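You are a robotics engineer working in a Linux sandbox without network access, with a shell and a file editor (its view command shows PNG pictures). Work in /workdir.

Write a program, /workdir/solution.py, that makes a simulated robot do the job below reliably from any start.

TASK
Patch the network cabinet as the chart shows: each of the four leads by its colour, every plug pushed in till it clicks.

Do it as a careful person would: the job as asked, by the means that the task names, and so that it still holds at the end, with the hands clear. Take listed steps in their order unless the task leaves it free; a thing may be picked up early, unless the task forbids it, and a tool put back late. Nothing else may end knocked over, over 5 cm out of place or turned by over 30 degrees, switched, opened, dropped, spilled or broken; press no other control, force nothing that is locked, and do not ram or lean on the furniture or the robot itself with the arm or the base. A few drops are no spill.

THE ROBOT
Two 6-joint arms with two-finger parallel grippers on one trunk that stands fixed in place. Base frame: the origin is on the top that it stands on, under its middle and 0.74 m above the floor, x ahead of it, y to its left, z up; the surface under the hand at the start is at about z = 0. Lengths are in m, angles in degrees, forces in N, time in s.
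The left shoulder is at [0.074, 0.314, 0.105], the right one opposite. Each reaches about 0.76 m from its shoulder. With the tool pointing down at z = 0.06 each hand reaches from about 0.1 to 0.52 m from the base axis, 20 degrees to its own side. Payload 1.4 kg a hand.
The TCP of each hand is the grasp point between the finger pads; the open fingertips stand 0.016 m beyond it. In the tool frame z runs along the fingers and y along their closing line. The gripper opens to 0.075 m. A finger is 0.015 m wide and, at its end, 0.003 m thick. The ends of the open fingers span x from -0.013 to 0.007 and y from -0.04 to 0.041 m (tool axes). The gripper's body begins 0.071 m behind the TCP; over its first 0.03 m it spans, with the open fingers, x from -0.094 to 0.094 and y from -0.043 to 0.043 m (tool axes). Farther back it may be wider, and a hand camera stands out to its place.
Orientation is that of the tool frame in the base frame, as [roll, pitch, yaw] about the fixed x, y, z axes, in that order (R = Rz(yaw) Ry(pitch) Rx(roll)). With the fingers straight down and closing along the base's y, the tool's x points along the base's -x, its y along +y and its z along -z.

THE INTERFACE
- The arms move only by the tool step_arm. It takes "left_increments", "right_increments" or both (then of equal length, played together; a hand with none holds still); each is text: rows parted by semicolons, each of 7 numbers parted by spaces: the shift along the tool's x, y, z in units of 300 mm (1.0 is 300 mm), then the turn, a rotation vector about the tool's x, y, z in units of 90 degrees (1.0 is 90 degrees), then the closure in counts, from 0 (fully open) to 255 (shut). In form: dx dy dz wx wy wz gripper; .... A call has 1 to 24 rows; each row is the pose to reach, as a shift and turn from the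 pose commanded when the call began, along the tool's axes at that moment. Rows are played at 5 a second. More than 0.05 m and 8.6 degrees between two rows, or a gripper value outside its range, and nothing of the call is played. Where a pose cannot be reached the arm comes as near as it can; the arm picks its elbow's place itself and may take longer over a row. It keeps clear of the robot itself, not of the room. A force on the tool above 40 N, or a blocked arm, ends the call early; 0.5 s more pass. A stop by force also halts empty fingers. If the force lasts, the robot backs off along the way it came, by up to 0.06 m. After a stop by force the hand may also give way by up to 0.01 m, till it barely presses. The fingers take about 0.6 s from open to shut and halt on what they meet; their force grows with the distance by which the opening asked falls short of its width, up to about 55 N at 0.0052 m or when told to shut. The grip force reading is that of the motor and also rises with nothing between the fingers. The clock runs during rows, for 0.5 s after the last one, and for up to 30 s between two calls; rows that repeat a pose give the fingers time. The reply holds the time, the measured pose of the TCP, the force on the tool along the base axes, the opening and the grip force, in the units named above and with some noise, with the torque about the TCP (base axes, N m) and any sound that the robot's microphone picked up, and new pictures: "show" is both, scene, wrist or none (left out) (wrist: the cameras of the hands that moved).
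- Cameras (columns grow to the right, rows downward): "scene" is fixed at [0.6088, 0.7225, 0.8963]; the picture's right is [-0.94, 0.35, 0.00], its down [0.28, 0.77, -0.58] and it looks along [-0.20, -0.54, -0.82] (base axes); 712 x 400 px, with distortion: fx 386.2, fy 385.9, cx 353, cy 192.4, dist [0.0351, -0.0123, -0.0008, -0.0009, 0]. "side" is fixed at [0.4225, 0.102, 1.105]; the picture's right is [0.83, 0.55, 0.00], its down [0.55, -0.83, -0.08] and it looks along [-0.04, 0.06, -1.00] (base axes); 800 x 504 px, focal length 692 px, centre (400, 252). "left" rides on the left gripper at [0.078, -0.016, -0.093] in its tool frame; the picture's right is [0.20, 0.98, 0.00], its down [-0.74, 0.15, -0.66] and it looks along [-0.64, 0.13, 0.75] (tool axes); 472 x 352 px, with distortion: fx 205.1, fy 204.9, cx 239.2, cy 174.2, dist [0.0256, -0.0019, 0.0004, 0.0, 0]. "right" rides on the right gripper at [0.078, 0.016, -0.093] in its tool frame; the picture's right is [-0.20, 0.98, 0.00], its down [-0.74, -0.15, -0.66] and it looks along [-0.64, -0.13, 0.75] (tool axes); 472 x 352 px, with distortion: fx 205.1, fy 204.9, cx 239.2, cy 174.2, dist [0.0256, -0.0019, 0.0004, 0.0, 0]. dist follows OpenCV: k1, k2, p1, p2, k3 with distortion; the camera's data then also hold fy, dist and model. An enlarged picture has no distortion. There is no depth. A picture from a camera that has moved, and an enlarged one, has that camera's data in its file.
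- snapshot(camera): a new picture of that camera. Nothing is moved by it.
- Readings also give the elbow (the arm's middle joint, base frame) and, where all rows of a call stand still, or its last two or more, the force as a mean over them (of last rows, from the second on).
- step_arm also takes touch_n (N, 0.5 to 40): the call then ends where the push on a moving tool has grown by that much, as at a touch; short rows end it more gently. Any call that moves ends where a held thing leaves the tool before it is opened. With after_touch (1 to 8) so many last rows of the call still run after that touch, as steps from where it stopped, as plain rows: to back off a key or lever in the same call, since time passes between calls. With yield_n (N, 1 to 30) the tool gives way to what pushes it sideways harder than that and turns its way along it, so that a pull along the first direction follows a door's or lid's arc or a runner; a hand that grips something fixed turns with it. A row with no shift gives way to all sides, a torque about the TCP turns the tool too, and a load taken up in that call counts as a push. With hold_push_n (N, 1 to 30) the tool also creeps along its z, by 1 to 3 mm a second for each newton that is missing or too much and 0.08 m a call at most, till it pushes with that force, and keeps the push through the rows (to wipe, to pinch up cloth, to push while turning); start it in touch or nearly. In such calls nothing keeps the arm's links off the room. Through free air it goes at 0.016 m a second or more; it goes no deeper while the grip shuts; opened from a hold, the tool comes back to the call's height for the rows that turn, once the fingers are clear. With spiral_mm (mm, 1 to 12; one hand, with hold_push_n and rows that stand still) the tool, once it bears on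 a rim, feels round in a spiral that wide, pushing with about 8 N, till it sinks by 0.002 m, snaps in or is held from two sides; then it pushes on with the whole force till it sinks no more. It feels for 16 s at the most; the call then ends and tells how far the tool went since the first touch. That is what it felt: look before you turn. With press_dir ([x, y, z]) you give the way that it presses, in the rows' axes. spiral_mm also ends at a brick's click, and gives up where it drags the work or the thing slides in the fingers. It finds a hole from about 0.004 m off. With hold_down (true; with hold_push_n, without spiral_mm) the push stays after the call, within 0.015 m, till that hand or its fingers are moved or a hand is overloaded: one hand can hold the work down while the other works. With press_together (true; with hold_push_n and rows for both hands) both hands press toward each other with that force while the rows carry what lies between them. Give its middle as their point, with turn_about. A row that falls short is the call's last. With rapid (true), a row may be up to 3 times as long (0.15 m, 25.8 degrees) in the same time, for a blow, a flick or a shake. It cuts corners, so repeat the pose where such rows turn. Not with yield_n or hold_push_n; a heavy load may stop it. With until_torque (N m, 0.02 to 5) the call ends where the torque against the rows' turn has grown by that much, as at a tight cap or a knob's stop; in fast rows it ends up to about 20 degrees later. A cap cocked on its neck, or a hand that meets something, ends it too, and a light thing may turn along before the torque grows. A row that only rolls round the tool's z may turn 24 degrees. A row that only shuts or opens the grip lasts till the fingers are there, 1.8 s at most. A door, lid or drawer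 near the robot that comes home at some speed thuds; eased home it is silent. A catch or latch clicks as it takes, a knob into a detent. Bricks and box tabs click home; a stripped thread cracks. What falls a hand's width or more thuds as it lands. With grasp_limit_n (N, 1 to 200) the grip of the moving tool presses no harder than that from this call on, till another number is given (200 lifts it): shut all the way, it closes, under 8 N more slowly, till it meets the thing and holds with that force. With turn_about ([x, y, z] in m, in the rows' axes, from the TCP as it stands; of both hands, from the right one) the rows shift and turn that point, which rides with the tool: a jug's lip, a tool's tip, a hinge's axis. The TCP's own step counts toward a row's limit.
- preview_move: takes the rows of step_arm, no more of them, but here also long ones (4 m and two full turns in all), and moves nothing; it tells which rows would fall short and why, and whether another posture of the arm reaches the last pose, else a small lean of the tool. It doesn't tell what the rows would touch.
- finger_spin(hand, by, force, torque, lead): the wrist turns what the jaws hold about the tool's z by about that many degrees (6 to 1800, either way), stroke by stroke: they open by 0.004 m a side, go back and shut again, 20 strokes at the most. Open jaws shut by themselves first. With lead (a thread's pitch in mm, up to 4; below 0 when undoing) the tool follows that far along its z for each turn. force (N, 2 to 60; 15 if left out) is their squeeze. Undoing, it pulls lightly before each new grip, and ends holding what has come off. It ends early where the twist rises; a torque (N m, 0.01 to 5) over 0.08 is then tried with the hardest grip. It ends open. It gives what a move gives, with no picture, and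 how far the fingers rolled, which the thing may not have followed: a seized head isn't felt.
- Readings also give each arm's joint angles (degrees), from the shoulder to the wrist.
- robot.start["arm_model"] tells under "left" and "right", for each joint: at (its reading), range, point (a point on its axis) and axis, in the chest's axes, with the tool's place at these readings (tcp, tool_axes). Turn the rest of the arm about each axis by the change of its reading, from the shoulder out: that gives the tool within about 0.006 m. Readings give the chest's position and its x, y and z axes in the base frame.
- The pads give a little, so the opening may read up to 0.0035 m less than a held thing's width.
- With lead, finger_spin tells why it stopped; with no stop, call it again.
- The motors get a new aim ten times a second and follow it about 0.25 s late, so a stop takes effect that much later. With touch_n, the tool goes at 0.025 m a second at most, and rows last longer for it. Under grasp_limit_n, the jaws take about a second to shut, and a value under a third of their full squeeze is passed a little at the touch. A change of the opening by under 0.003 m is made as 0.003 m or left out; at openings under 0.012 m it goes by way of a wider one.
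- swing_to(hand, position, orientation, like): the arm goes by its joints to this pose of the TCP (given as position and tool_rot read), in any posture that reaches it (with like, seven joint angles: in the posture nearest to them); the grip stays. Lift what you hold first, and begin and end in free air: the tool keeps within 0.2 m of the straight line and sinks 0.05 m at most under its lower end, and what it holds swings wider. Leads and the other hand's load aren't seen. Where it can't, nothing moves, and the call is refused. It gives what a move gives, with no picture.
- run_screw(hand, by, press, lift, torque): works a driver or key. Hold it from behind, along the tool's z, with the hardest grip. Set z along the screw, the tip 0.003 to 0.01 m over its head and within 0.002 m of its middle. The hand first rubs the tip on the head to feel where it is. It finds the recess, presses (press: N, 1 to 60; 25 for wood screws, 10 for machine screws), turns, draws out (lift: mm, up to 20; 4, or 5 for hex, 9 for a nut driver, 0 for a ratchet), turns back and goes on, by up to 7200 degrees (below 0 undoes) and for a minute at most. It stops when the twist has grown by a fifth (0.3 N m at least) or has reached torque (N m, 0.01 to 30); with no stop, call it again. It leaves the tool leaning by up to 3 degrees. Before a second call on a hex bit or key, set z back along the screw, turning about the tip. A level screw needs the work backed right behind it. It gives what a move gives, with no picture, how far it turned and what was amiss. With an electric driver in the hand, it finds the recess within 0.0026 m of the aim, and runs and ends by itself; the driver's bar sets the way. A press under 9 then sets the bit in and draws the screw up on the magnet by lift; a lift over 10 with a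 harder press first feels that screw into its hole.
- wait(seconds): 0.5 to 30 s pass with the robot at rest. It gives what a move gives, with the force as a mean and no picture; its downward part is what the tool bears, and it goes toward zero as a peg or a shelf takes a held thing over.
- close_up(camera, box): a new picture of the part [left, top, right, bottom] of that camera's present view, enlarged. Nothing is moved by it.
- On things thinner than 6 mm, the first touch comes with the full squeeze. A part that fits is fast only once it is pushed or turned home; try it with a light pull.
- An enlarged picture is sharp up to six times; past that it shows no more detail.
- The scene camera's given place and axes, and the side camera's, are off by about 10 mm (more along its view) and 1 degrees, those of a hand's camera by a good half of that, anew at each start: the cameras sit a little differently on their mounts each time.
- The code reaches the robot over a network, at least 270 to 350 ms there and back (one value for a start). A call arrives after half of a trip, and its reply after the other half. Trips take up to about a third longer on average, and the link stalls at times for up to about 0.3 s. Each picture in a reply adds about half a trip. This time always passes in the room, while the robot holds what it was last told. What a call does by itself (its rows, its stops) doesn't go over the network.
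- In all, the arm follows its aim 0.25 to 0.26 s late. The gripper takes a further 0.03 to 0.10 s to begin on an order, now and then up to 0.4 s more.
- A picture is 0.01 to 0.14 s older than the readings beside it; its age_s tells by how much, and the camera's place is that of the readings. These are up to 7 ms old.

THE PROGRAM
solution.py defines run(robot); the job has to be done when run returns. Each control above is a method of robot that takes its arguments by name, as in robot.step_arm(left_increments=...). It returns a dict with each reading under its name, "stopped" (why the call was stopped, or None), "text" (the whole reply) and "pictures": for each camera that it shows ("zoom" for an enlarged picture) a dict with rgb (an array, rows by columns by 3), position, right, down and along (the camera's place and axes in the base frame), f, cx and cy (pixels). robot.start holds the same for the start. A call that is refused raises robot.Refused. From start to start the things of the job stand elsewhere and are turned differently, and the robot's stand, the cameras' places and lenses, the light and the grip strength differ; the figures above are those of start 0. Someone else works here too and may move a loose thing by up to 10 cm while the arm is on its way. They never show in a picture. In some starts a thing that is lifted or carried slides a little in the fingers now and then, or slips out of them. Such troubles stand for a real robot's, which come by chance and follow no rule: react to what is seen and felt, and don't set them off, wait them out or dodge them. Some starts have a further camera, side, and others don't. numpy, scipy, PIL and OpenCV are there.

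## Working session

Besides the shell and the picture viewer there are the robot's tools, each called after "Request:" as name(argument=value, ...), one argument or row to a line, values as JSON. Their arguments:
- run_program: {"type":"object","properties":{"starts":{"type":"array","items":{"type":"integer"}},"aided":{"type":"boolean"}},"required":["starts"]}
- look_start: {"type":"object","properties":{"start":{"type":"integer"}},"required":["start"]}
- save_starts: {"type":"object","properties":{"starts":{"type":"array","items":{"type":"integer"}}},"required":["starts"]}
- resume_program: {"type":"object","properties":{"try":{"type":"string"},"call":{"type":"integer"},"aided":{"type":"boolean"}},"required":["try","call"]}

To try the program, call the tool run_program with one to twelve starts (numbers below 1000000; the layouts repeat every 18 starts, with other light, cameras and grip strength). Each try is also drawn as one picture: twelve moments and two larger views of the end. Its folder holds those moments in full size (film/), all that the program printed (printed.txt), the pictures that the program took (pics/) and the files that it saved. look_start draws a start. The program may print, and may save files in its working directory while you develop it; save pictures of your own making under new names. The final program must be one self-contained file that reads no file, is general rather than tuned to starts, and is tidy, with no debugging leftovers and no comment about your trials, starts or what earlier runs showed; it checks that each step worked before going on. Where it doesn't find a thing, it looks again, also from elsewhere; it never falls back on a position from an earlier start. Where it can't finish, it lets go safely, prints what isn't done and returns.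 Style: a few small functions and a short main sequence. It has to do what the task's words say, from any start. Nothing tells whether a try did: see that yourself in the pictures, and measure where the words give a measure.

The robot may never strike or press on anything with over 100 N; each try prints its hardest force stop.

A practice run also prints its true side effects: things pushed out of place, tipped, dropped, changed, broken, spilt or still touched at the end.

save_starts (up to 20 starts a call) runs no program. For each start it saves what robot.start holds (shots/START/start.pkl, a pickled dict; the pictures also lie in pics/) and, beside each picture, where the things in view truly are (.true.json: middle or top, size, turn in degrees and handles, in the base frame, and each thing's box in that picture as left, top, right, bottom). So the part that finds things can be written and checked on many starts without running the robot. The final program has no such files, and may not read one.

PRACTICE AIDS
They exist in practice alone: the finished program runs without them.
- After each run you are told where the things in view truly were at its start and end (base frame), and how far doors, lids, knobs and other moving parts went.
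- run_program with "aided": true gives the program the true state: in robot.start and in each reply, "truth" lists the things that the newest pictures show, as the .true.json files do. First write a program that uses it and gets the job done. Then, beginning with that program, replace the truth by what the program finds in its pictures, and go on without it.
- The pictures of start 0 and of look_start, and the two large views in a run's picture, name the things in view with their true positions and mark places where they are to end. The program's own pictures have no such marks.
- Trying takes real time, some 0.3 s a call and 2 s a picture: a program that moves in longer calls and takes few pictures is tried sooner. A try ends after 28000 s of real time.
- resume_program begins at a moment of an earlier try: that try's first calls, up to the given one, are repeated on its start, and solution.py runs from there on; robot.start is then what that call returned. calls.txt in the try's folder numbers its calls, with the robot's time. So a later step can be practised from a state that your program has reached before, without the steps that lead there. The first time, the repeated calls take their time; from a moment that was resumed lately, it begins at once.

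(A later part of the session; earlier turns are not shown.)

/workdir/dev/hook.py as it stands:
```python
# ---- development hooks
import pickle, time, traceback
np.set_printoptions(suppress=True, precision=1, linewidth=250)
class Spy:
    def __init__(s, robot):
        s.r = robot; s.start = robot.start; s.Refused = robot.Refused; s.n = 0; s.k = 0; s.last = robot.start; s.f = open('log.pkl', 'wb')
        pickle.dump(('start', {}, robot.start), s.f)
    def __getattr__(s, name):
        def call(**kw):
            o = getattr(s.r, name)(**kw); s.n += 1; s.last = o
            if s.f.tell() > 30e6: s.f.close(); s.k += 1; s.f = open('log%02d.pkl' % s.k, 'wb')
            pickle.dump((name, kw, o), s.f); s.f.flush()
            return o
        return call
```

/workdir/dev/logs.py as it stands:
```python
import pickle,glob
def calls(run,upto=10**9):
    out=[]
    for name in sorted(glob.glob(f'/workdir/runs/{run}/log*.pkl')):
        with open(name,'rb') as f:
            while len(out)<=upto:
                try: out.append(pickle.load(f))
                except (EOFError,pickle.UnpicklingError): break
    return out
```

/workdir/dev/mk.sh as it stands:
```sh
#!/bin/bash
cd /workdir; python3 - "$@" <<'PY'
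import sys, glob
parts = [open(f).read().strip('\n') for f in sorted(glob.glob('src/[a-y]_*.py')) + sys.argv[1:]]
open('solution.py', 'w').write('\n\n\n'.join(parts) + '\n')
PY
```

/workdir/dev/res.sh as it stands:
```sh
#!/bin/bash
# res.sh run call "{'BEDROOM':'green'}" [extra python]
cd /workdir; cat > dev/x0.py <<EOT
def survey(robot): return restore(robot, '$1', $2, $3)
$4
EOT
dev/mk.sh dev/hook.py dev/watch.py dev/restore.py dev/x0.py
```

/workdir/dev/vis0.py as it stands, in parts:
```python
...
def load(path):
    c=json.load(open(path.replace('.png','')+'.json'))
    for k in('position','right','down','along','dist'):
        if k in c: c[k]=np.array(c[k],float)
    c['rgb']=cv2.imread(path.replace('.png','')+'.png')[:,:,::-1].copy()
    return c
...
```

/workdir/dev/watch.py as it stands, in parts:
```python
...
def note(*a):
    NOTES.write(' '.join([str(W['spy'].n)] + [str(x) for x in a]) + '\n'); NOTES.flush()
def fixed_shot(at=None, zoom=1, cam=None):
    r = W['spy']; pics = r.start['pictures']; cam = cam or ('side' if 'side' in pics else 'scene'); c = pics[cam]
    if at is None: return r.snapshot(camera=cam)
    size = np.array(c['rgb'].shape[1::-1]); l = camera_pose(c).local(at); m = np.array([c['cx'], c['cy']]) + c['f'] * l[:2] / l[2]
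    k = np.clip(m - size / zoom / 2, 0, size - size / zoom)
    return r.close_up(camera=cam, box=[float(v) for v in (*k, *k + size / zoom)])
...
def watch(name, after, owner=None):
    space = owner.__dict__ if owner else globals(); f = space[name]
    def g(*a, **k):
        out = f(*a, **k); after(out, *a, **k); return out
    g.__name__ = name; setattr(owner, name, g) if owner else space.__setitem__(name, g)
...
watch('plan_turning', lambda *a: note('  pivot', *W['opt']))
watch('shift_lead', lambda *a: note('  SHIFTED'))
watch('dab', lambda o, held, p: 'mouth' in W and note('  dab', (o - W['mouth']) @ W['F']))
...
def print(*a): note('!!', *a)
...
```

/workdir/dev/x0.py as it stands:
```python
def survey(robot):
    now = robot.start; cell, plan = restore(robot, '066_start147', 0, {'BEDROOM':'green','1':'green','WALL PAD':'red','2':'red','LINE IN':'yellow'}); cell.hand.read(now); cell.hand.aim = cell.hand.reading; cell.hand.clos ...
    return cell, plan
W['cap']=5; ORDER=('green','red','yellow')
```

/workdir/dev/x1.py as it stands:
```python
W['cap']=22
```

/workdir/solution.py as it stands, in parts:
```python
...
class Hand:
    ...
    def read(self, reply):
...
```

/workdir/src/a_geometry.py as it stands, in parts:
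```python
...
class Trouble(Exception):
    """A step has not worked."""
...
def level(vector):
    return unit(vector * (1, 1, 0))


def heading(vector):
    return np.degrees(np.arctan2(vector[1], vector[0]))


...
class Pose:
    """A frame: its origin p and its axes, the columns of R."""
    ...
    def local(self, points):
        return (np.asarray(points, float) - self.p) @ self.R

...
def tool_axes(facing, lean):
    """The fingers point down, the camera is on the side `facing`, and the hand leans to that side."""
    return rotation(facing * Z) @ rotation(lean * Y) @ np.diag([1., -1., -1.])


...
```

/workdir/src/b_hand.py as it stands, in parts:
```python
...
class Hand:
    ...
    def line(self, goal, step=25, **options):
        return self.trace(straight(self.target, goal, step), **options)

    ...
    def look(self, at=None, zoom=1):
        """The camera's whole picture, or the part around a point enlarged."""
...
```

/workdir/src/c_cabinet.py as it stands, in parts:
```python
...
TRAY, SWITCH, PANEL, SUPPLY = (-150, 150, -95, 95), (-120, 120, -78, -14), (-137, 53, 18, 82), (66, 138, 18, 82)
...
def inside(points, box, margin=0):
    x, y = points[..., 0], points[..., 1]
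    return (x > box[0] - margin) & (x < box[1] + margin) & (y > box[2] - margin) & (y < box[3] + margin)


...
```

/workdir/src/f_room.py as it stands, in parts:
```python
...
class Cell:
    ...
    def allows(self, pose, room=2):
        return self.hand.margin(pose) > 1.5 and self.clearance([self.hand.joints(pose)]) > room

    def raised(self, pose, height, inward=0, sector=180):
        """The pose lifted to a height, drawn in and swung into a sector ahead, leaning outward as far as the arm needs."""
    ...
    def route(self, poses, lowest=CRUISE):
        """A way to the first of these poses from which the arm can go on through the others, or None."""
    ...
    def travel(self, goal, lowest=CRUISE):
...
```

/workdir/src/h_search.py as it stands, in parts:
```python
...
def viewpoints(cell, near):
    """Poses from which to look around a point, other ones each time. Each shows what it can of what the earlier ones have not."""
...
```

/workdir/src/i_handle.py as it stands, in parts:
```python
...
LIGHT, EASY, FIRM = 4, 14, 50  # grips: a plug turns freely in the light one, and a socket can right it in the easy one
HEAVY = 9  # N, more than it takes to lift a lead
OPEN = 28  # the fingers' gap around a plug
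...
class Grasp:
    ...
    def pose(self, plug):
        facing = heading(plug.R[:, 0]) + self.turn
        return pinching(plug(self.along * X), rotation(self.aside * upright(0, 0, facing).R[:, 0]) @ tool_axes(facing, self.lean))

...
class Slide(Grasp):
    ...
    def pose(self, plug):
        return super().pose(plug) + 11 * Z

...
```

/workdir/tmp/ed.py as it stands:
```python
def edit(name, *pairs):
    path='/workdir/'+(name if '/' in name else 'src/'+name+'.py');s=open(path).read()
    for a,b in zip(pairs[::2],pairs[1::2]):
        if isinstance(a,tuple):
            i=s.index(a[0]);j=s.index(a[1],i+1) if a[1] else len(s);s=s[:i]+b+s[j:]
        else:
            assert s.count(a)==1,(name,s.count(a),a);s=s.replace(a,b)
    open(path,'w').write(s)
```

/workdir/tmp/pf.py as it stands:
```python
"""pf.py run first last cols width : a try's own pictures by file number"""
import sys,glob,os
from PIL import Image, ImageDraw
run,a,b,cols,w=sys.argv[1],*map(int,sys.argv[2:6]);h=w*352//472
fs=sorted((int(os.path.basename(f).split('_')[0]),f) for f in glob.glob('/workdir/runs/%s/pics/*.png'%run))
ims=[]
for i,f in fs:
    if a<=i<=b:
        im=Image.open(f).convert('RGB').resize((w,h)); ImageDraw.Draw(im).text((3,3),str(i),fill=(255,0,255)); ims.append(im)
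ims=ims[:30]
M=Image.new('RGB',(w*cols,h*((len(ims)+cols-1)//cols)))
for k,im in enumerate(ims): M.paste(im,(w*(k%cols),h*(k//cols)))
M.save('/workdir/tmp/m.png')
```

View /workdir/tmp/m.png

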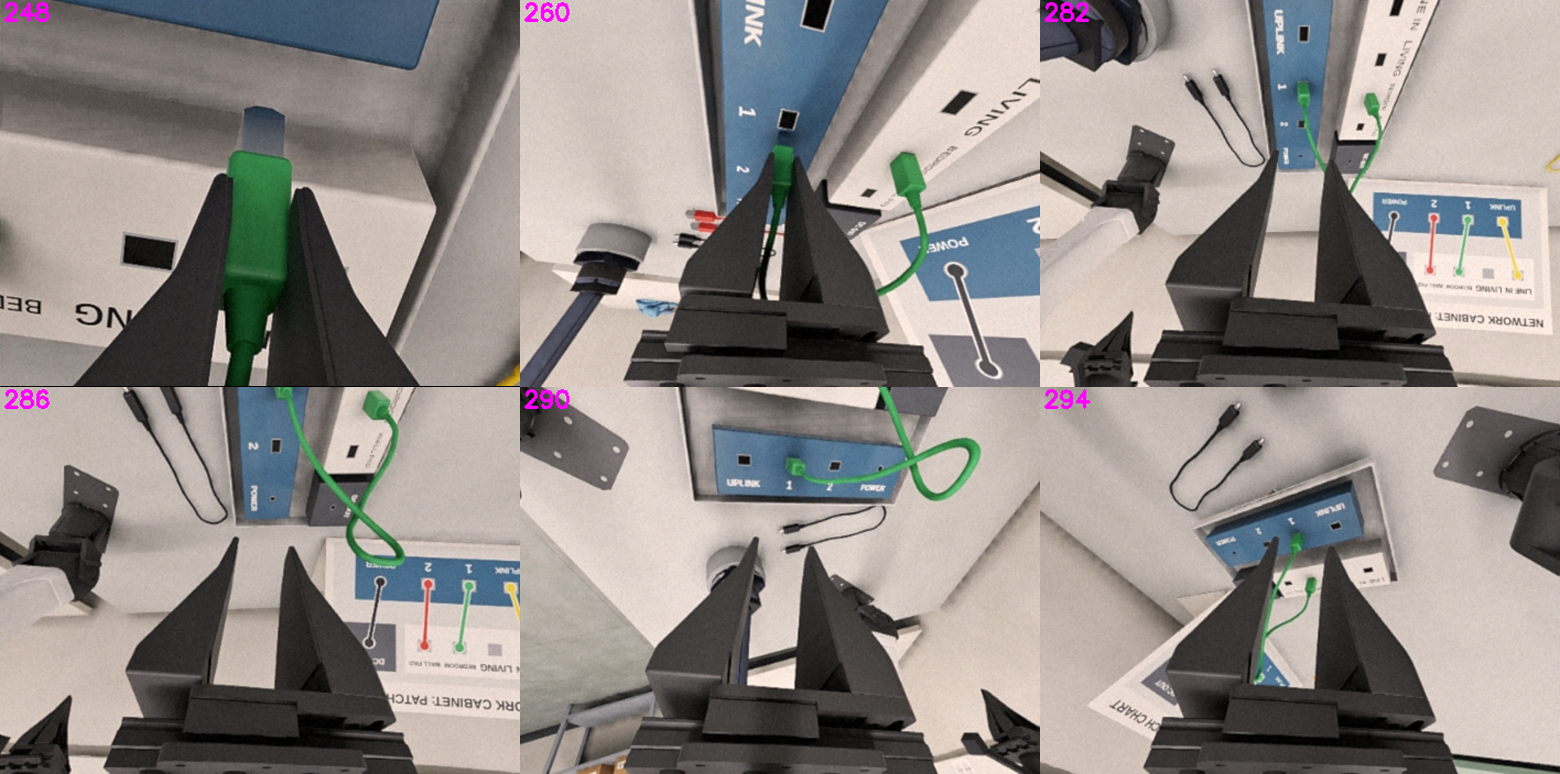

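```bash
cd /workdir; cat > /tmp/e.py <<'E'
def shots(cell):
    h = cell.hand
    for cam in ('scene', 'side'):
        if cam in W['spy'].start['pictures']: fixed_shot(h.pose((-30, 0, -20)), 3, cam)
    t = [t for t in W['spy'].last.get('truth') or [] if t['name'] == 'network cabinet']
    note('tip', cell.cabinet.local(h.pose.p), 'F', h.force, W['spy'].last.get(h.side + '_ft_torque'), t and (t[0]['centre'], t[0]['yaw']))
def _run(robot):
    cell, plan = survey(robot); h = cell.hand; h.adrift = False
    shots(cell); h.look()
    start = h.target
    for z in (115, 140, 165, 190, 225):
        h.line(cell.raised(start, z)); shots(cell)
    h.look()
E
dev/res.sh 068_start164 278 "{'BEDROOM':'green','1':'green'}" "$(cat /tmp/e.py)"
```

```text
(no output)
```

Request:
resume_program(
  try="068_start164",
  call=278,
  aided=true,
)

```text
start 164: the program ran to its end; ended at 363 s after 19 calls; force stops 0; side effects: net cabinet was pushed out of place; net green lead is still touched; picture: runs/069_start164/film.png
truly, at the start (base frame, m): yellow lead middle [0.659, 0.252, 0.003]; yellow plug middle [0.589, 0.337, 0.006], turned -129.0 degrees; yellow plug middle [0.561, 0.303, 0.006], turned -129.0 degrees; green lead middle [0.554, 0.399, 0.003]; green plug middle [0.48, 0.479, 0.006], turned -130.0 degrees; green plug middle [0.452, 0.445, 0.006], turned -130.0 degrees; red lead middle [0.291, -0.029, 0.003]; red plug middle [0.206, 0.041, 0.006], turned -118.0 degrees; red plug middle [0.185, 0.002, 0.006], turned -118.0 degrees; black lead middle [0.188, -0.117, 0.003]; black plug middle [0.123, -0.03, 0.006], turned -132.0 degrees; black plug middle [0.094, -0.063, 0.006], turned -132.0 degrees; network cabinet middle [0.403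, 0.156, 0.021], turned -119.0 degrees; patch chart middle [0.648, -0.027, 0.133], turned -145.0 degrees
truly, at the end (base frame, m): yellow lead middle [0.661, 0.25, 0.003]; yellow plug middle [0.589, 0.337, 0.006], turned -129.0 degrees; yellow plug middle [0.574, 0.309, 0.006], turned -142.0 degrees; green lead middle [0.375, 0.165, 0.209]; green plug middle [0.342, 0.189, 0.104], turned 70.0 degrees; green plug middle [0.415, 0.147, 0.098], turned -110.0 degrees; red lead middle [0.291, -0.029, 0.003]; red plug middle [0.206, 0.041, 0.006], turned -118.0 degrees; red plug middle [0.185, 0.002, 0.006], turned -118.0 degrees; black lead middle [0.188, -0.117, 0.003]; black plug middle [0.123, -0.03, 0.006], turned -132.0 degrees; black plug middle [0.094, -0.063, 0.006], turned -132.0 degrees; network cabinet middle [0.37, 0.152, 0.059], turned -110.0 degrees; patch chart middle [0.648, -0.027, 0.133], turned -145.0 degrees
```

```bash
cd /workdir; cat runs/069_start164/notes.txt; python3 tmp/pf.py 069_start164 0 9999 4 420; ls runs/069_start164/pics | grep png | tr '\n' ' '
```

```text
0 survey left 
2 tip [-55.7 -40.4 100.8] F [-2.8  0.2 -2. ] None ([0.403, 0.156, 0.021], -119.0)
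6 tip [-54.8 -39.6 115.6] F [-4.   0.7 -2.4] None ([0.403, 0.156, 0.021], -119.0)
9 tip [-61.2 -35.9 137.8] F [-2.2  1.  -9.2] None ([0.403, 0.156, 0.021], -119.0)
12 tip [-76.7 -36.6 155.6] F [ 13.   -1.1 -19.5] None ([0.403, 0.156, 0.021], -119.0)
15 tip [-81.5 -49.9 176.6] F [  5.2  -0.1 -28.2] None ([0.374, 0.157, 0.031], -110.0)
18 tip [-80.  -49.8 211.4] F [ 10.5  -3.7 -25.6] None ([0.37, 0.152, 0.059], -110.0)
317_zoom.png 318_zoom.png 319_left.png 322_zoom.png 323_zoom.png 325_zoom.png 326_zoom.png 328_zoom.png 329_zoom.png 331_zoom.png 332_zoom.png 334_zoom.png 335_zoom.png 336_left.png 
```

View /workdir/tmp/m.png

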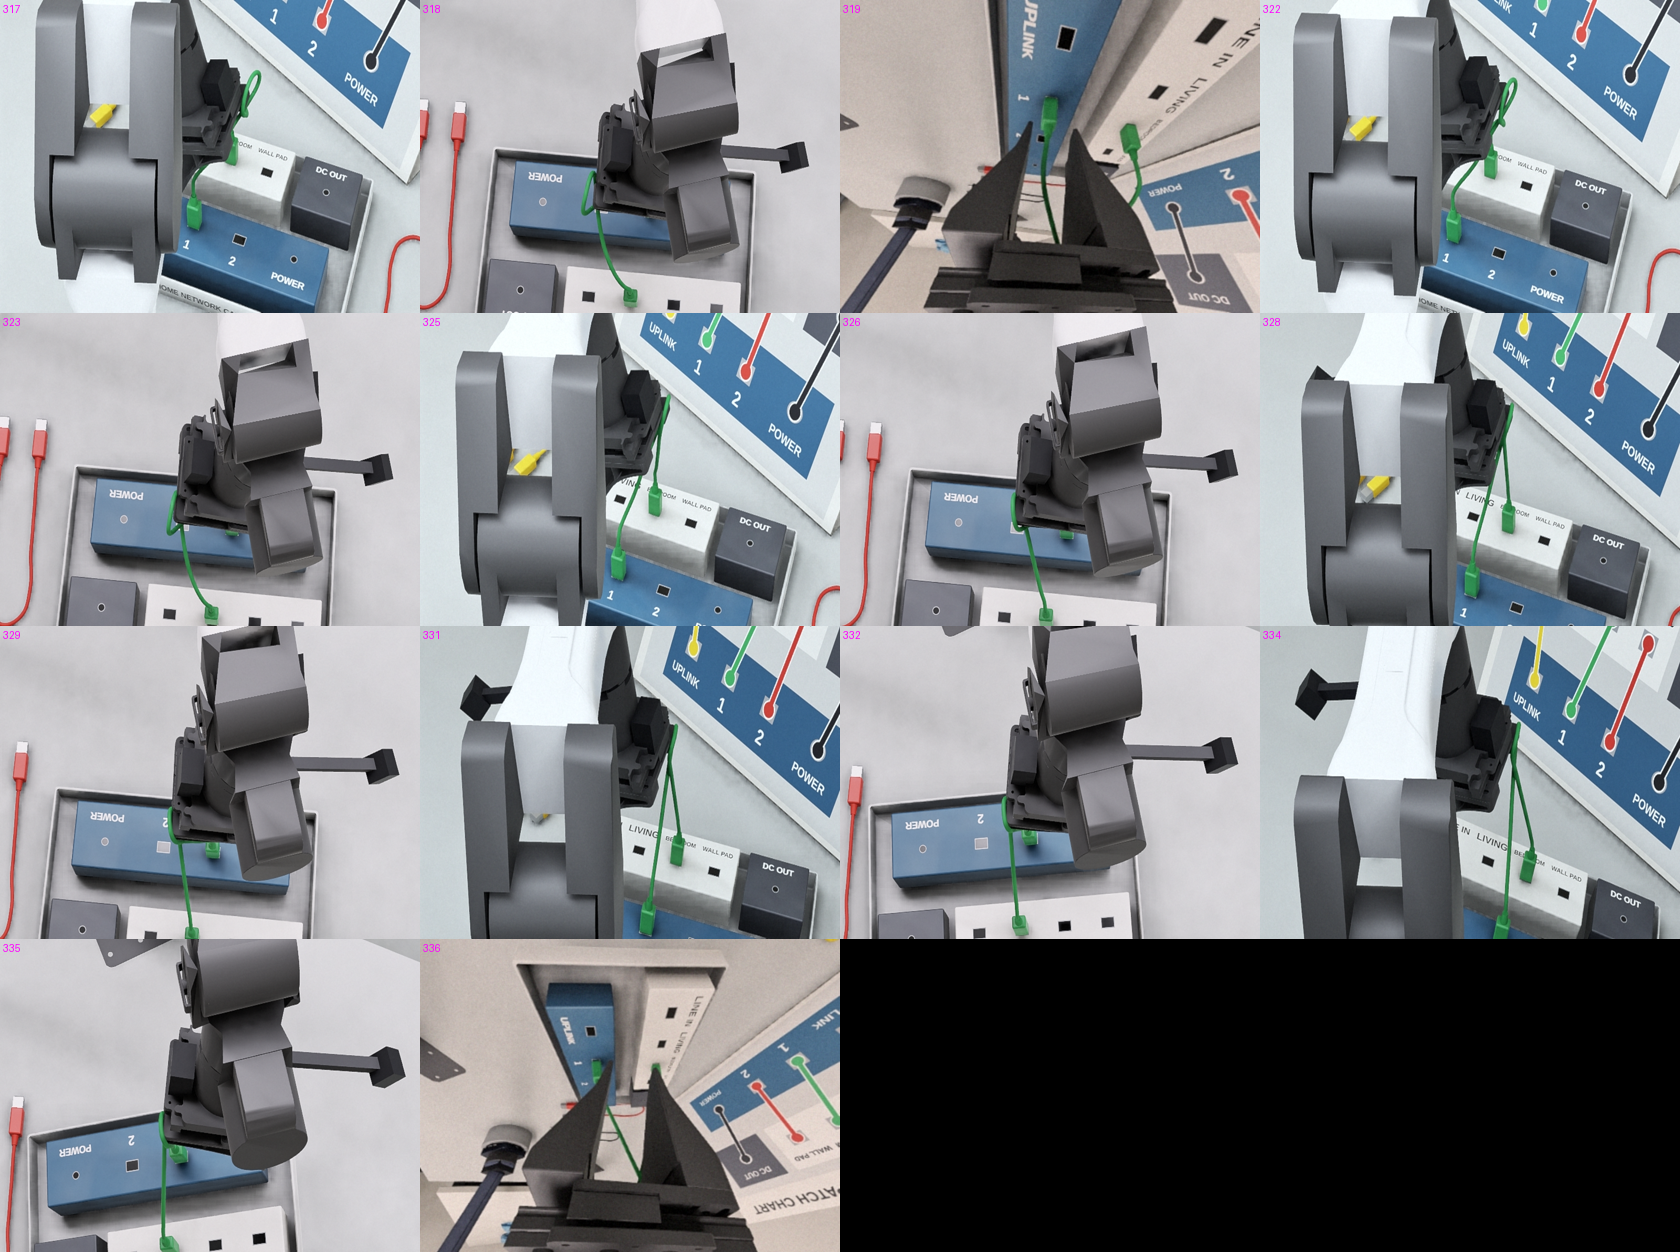

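```bash
cd /workdir/tmp && python3 - <<'E'
from ed import edit
edit('i_handle','''def lay_down(cell''','''def rises(cell):
    """Lifts the hand in steps through the heights at which a lead that hangs on it would go taut. Tells whether it has got through."""
    hand, start = cell.hand, cell.hand.target
    for height in range(max(int(start.p[2]) + 18, 118), 185, 18):
        cell.travel(cell.raised(start, height) or hand.target, 0)
        if hand.force[2] < -HEAVY:
            cell.travel(start, 0)
            return False
    return True


def come_clear(cell):
    """Lifts the hand out of the arches of the leads. If one has caught on it, the hand first slips out from under it."""
    here = cell.hand.target
    if len(cell.plugged) < 2 or not inside(cell.cabinet.local(here.p), TRAY, 60) or rises(cell):
        return
    for forth, lean, turn in ESCAPES:
        pose = Pose(here.p + forth * level(here.R[:, 0]), tool_axes(heading(here.R[:, 0]) + turn, lean))
        pose = cell.raised(pose, 95)
        if pose and cell.allows(pose) and cell.route([pose], 0):
            cell.travel(pose, 0)
            if rises(cell):
                return
    raise Trouble('a lead has caught on the hand')


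def lay_down(cell''',
'''OPEN = 28  # the fingers' gap around a plug
''','''OPEN = 28  # the fingers' gap around a plug
ESCAPES = ((70, -20, 0), (-70, 25, 0), (50, -10, 70), (50, -10, -70), (110, -20, 0))  # ways out of a loop: ahead, lean, turn
''',
'''    for pose in islice(viewpoints(cell, near), 10):''','''    come_clear(cell)
    for pose in islice(viewpoints(cell, near), 10):''')
edit('y_main','''    cell.travel(next(viewpoints''','''    come_clear(cell)
    cell.travel(next(viewpoints''')
E
cd /workdir; cat > /tmp/e.py <<'E'
def shots(o, cell, *a):
    h = cell.hand
    fixed_shot(h.pose((-30, 0, -20)), 3, 'scene')
    t = [t for t in W['spy'].last.get('truth') or [] if t['name'] == 'network cabinet']
    note('tip', cell.cabinet.local(h.pose.p), 'axis', h.pose.R[:, 2] @ cell.cabinet.R * 10, 'F', h.force, t and (t[0]['centre'], t[0]['yaw']))
watch('travel', shots, Cell)
def _run(robot):
    cell, plan = survey(robot); h = cell.hand; h.adrift = False
    come_clear(cell)
    h.look()
E
dev/res.sh 068_start164 278 "{'BEDROOM':'green','1':'green'}" "$(cat /tmp/e.py)"
```

```text
(no output)
```

Request:
resume_program(
  try="068_start164",
  call=278,
  aided=true,
)

```text
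start 164: the program ran to its end; ended at 371 s after 29 calls; force stops 0; side effects: none; picture: runs/070_start164/film.png
truly, at the start (base frame, m): yellow lead middle [0.659, 0.252, 0.003]; yellow plug middle [0.589, 0.337, 0.006], turned -129.0 degrees; yellow plug middle [0.561, 0.303, 0.006], turned -129.0 degrees; green lead middle [0.554, 0.399, 0.003]; green plug middle [0.48, 0.479, 0.006], turned -130.0 degrees; green plug middle [0.452, 0.445, 0.006], turned -130.0 degrees; red lead middle [0.291, -0.029, 0.003]; red plug middle [0.206, 0.041, 0.006], turned -118.0 degrees; red plug middle [0.185, 0.002, 0.006], turned -118.0 degrees; black lead middle [0.188, -0.117, 0.003]; black plug middle [0.123, -0.03, 0.006], turned -132.0 degrees; black plug middle [0.094, -0.063, 0.006], turned -132.0 degrees; network cabinet middle [0.403, 0.156, 0.021], turned -119.0 degrees; patch chart middle [0.648, -0.027, 0.133], turned -145.0 degrees
truly, at the end (base frame, m): yellow lead middle [0.661, 0.25, 0.003]; yellow plug middle [0.589, 0.337, 0.006], turned -129.0 degrees; yellow plug middle [0.574, 0.309, 0.006], turned -142.0 degrees; green lead middle [0.401, 0.157, 0.151]; green plug middle [0.385, 0.205, 0.055], turned 61.0 degrees; green plug middle [0.452, 0.151, 0.055], turned -119.0 degrees; red lead middle [0.291, -0.029, 0.003]; red plug middle [0.206, 0.041, 0.006], turned -118.0 degrees; red plug middle [0.185, 0.002, 0.006], turned -118.0 degrees; black lead middle [0.188, -0.117, 0.003]; black plug middle [0.123, -0.03, 0.006], turned -132.0 degrees; black plug middle [0.094, -0.063, 0.006], turned -132.0 degrees; network cabinet middle [0.403, 0.156, 0.021], turned -119.0 degrees; patch chart middle [0.648, -0.027, 0.133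], turned -145.0 degrees
```

```bash
cd /workdir; cat runs/070_start164/notes.txt; python3 tmp/pf.py 070_start164 0 9999 4 380
```

```text
0 survey left 
3 tip [-55.3 -38.9 119.2] axis [ 2.9  0.1 -9.6] F [-2.9  1.1 -1.3] ([0.403, 0.156, 0.021], -119.0)
6 tip [-59.  -37.5 134.8] axis [ 2.7  0.1 -9.6] F [-2.1  1.1 -5.6] ([0.403, 0.156, 0.021], -119.0)
9 tip [-71.3 -36.2 148.5] axis [ 2.1  0.1 -9.8] F [ -1.3   1.5 -17.8] ([0.403, 0.156, 0.021], -119.0)
12 tip [-57.3 -41.9 106.1] axis [ 2.8  0.  -9.6] F [4.5 0.2 1.2] ([0.403, 0.156, 0.021], -119.0)
16 tip [-123.8  -40.7  102.4] axis [-3.4 -0.  -9.4] F [-0.5 -0.5  1.4] ([0.403, 0.156, 0.021], -119.0)
19 tip [-124.4  -40.1  117. ] axis [-3.4 -0.  -9.4] F [-0.9  0.6 -1.6] ([0.403, 0.156, 0.021], -119.0)
22 tip [-124.4  -39.8  134.9] axis [-3.4 -0.  -9.4] F [-1.1  0.2 -2.7] ([0.403, 0.156, 0.021], -119.0)
25 tip [-124.1  -40.3  154.7] axis [-3.4 -0.  -9.4] F [ 0.1 -0.2 -2.6] ([0.403, 0.156, 0.021], -119.0)
28 tip [-123.8  -41.   173.5] axis [-3.4 -0.  -9.4] F [-1.9  0.4 -1.7] ([0.403, 0.156, 0.021], -119.0)
```

View /workdir/tmp/m.png

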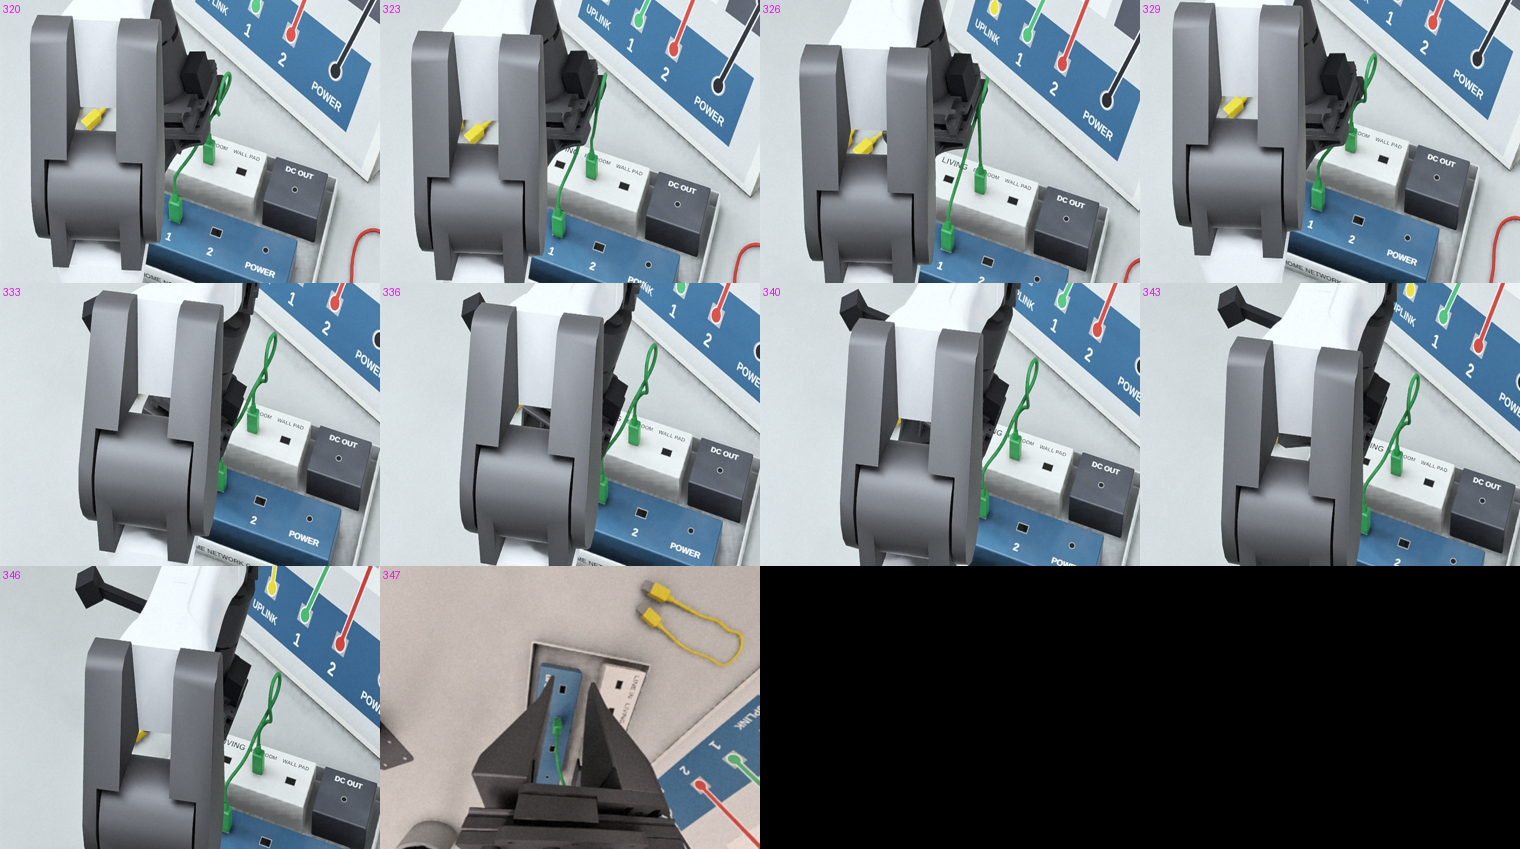

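```bash
cd /workdir; cat > tmp/fz.py <<'E'
import sys,pickle,glob,os;sys.path[:0]=['/workdir/dev']
from logs import calls
import numpy as np
for d in sorted(glob.glob('/workdir/runs/06[2348]_*')):
    run=os.path.basename(d)
    if not os.path.exists(d+'/cell.pkl') or not glob.glob(d+'/log*.pkl'): continue
    side=pickle.load(open(d+'/cell.pkl','rb'))[0];L=calls(run);z0=None;F=[]
    for i,(n,k,o) in enumerate(L):
        if n=='step_arm' and side+'_increments' in k:
            z=o[side+'_position'][2]*1e3
            if z0 is not None and z-z0>10: F.append((o[side+'_contact_force'][2],int(z),i))
            z0=z
    F.sort();print(run[2:3]+run[9:],len(F),'med',np.median([f[0] for f in F]).round(1),F[:2],end=' | ')
E
timeout 550 python3 tmp/fz.py
```

```text
273 58 med -1.6 [(-2.9, 280, 6), (-2.8, 92, 294)] | 274 74 med -1.4 [(-5.3, 246, 572), (-3.2, 247, 640)] | 275 54 med -1.4 [(-3.4, 98, 660), (-3.1, 96, 561)] | 276 68 med -1.6 [(-3.6, 88, 991), (-3.4, 238, 125)] | 277 59 med -1.6 [(-3.4, 260, 13), (-3.0, 103, 666)] | 278 70 med -1.3 [(-3.6, 241, 652), (-2.9, 246, 585)] | 279 58 med -1.5 [(-3.5, 27, 598), (-3.1, 93, 295)] | 280 70 med -1.4 [(-3.1, 243, 1418), (-3.0, 108, 1114)] | 285 38 med -1.6 [(-3.2, 61, 491), (-2.9, 212, 511)] | 286 61 med -1.6 [(-3.0, 358, 14), (-2.9, 33, 229)] | 288 57 med -1.2 [(-3.8, 378, 16), (-3.2, 106, 332)] | 289 65 med -1.5 [(-3.6, 235, 260), (-3.2, 235, 681)] | 3103 61 med -1.5 [(-3.6, 241, 836), (-3.0, 33, 83)] | 3121 73 med -1.4 [(-3.2, 106, 873), (-3.0, 240, 983)] | 381 79 med -1.0 [(-3.6, 242, 1090), (-3.4, 108, 767)] | 383 59 med -1.4 [(-3.9, 349, 16), (-3.4, 99, 384)] | 384 57 med -1.3 [(-3.4, 241, 11), (-3.0, 94, 106)] | 385 79 med -1.7 [(-3.4, 96, 182), (-3.4, 244, 440)] | 387 63 med -1.2 [(-3.0, 240, 726), (-3.0, 241, 210)] |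 390 62 med -1.4 [(-3.6, 280, 3), (-3.5, 235, 735)] | 391 64 med -1.6 [(-3.1, 36, 239), (-2.9, 235, 776)] | 394 54 med -1.7 [(-3.8, 329, 16), (-3.6, 238, 56)] | 4109 68 med -1.4 [(-3.7, 310, 18), (-3.5, 230, 667)] | 4110 74 med -1.0 [(-3.7, 124, 537), (-3.3, 251, 15)] | 4111 62 med -1.2 [(-3.3, 40, 82), (-3.0, 102, 744)] | 4113 56 med -1.4 [(-4.4, 243, 701), (-3.6, 92, 675)] | 4114 62 med -1.5 [(-3.5, 243, 310), (-3.2, 101, 528)] | 4115 85 med -1.7 [(-3.4, 235, 577), (-3.0, 101, 700)] | 4116 67 med -1.2 [(-2.9, 104, 503), (-2.8, 56, 220)] | 4118 64 med -1.5 [(-3.8, 279, 6), (-3.0, 94, 558)] | 4122 60 med -1.5 [(-3.5, 360, 16), (-3.4, 98, 412)] | 4124 64 med -0.8 [(-2.9, 109, 94), (-2.9, 247, 129)] | 4125 74 med -1.5 [(-3.0, 55, 737), (-3.0, 107, 838)] | 4134 72 med -0.8 [(-3.4, 241, 9), (-2.8, 101, 407)] | 8156 53 med -1.4 [(-3.2, 349, 14), (-2.8, 35, 229)] | 8157 78 med -1.6 [(-4.0, 239, 807), (-3.2, 239, 56)] | 8158 60 med -1.4 [(-3.1, 280, 6), (-2.9, 100, 585)] | 8159 56 med -1.4 [(-2.9, 103, 232), (-2.6, 277, 6)] | 8160 60 med -1.2 [(-2.9, 279, 6), (-2.7, 104, 478)] | 8161 80 med -1.6 [(-3.6, 234, 58), (-3.3, 93, 822)] | 8164 110 med -1.4 [(-11.7, 35, 1128), (-5.5, 261, 734)] | 8165 64 med -1.6 [(-3.3, 36, 440), (-3.3, 105, 229)] | 8167 55 med -1.7 [(-3.6, 242, 279), (-3.5, 106, 244)] | 8171 65 med -1.3 [(-3.3, 98, 139), (-2.9, 105, 671)] | 8172 56 med -1.4 [(-4.9, 234, 285), (-3.1, 85, 670)] | 8173 76 med -1.4 [(-3.6, 240, 307), (-3.1, 103, 106)] | 
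```

```bash
cd /workdir; sed -i 's/^HEAVY = 9 /HEAVY = 7.5 /' src/i_handle.py; rm -rf bak/src_071; cp -r src bak/src_071; dev/mk.sh dev/hook.py dev/watch.py dev/x1.py; python3 - <<'E'
s=open('/workdir/dev/watch.py').read()
if "'rises'" not in s:
    s=s.replace("watch('shift_lead'","watch('rises', lambda o, cell: o or note('!! HOOKED', cell.hand.force, cell.cabinet.local(cell.hand.pose.p)))\nwatch('shift_lead'");open('/workdir/dev/watch.py','w').write(s)
E
dev/mk.sh dev/hook.py dev/watch.py dev/x1.py; grep -c HOOKED solution.py; python3 tmp/lint.py
```

```text
1
undefined set() unused {'time'}
```

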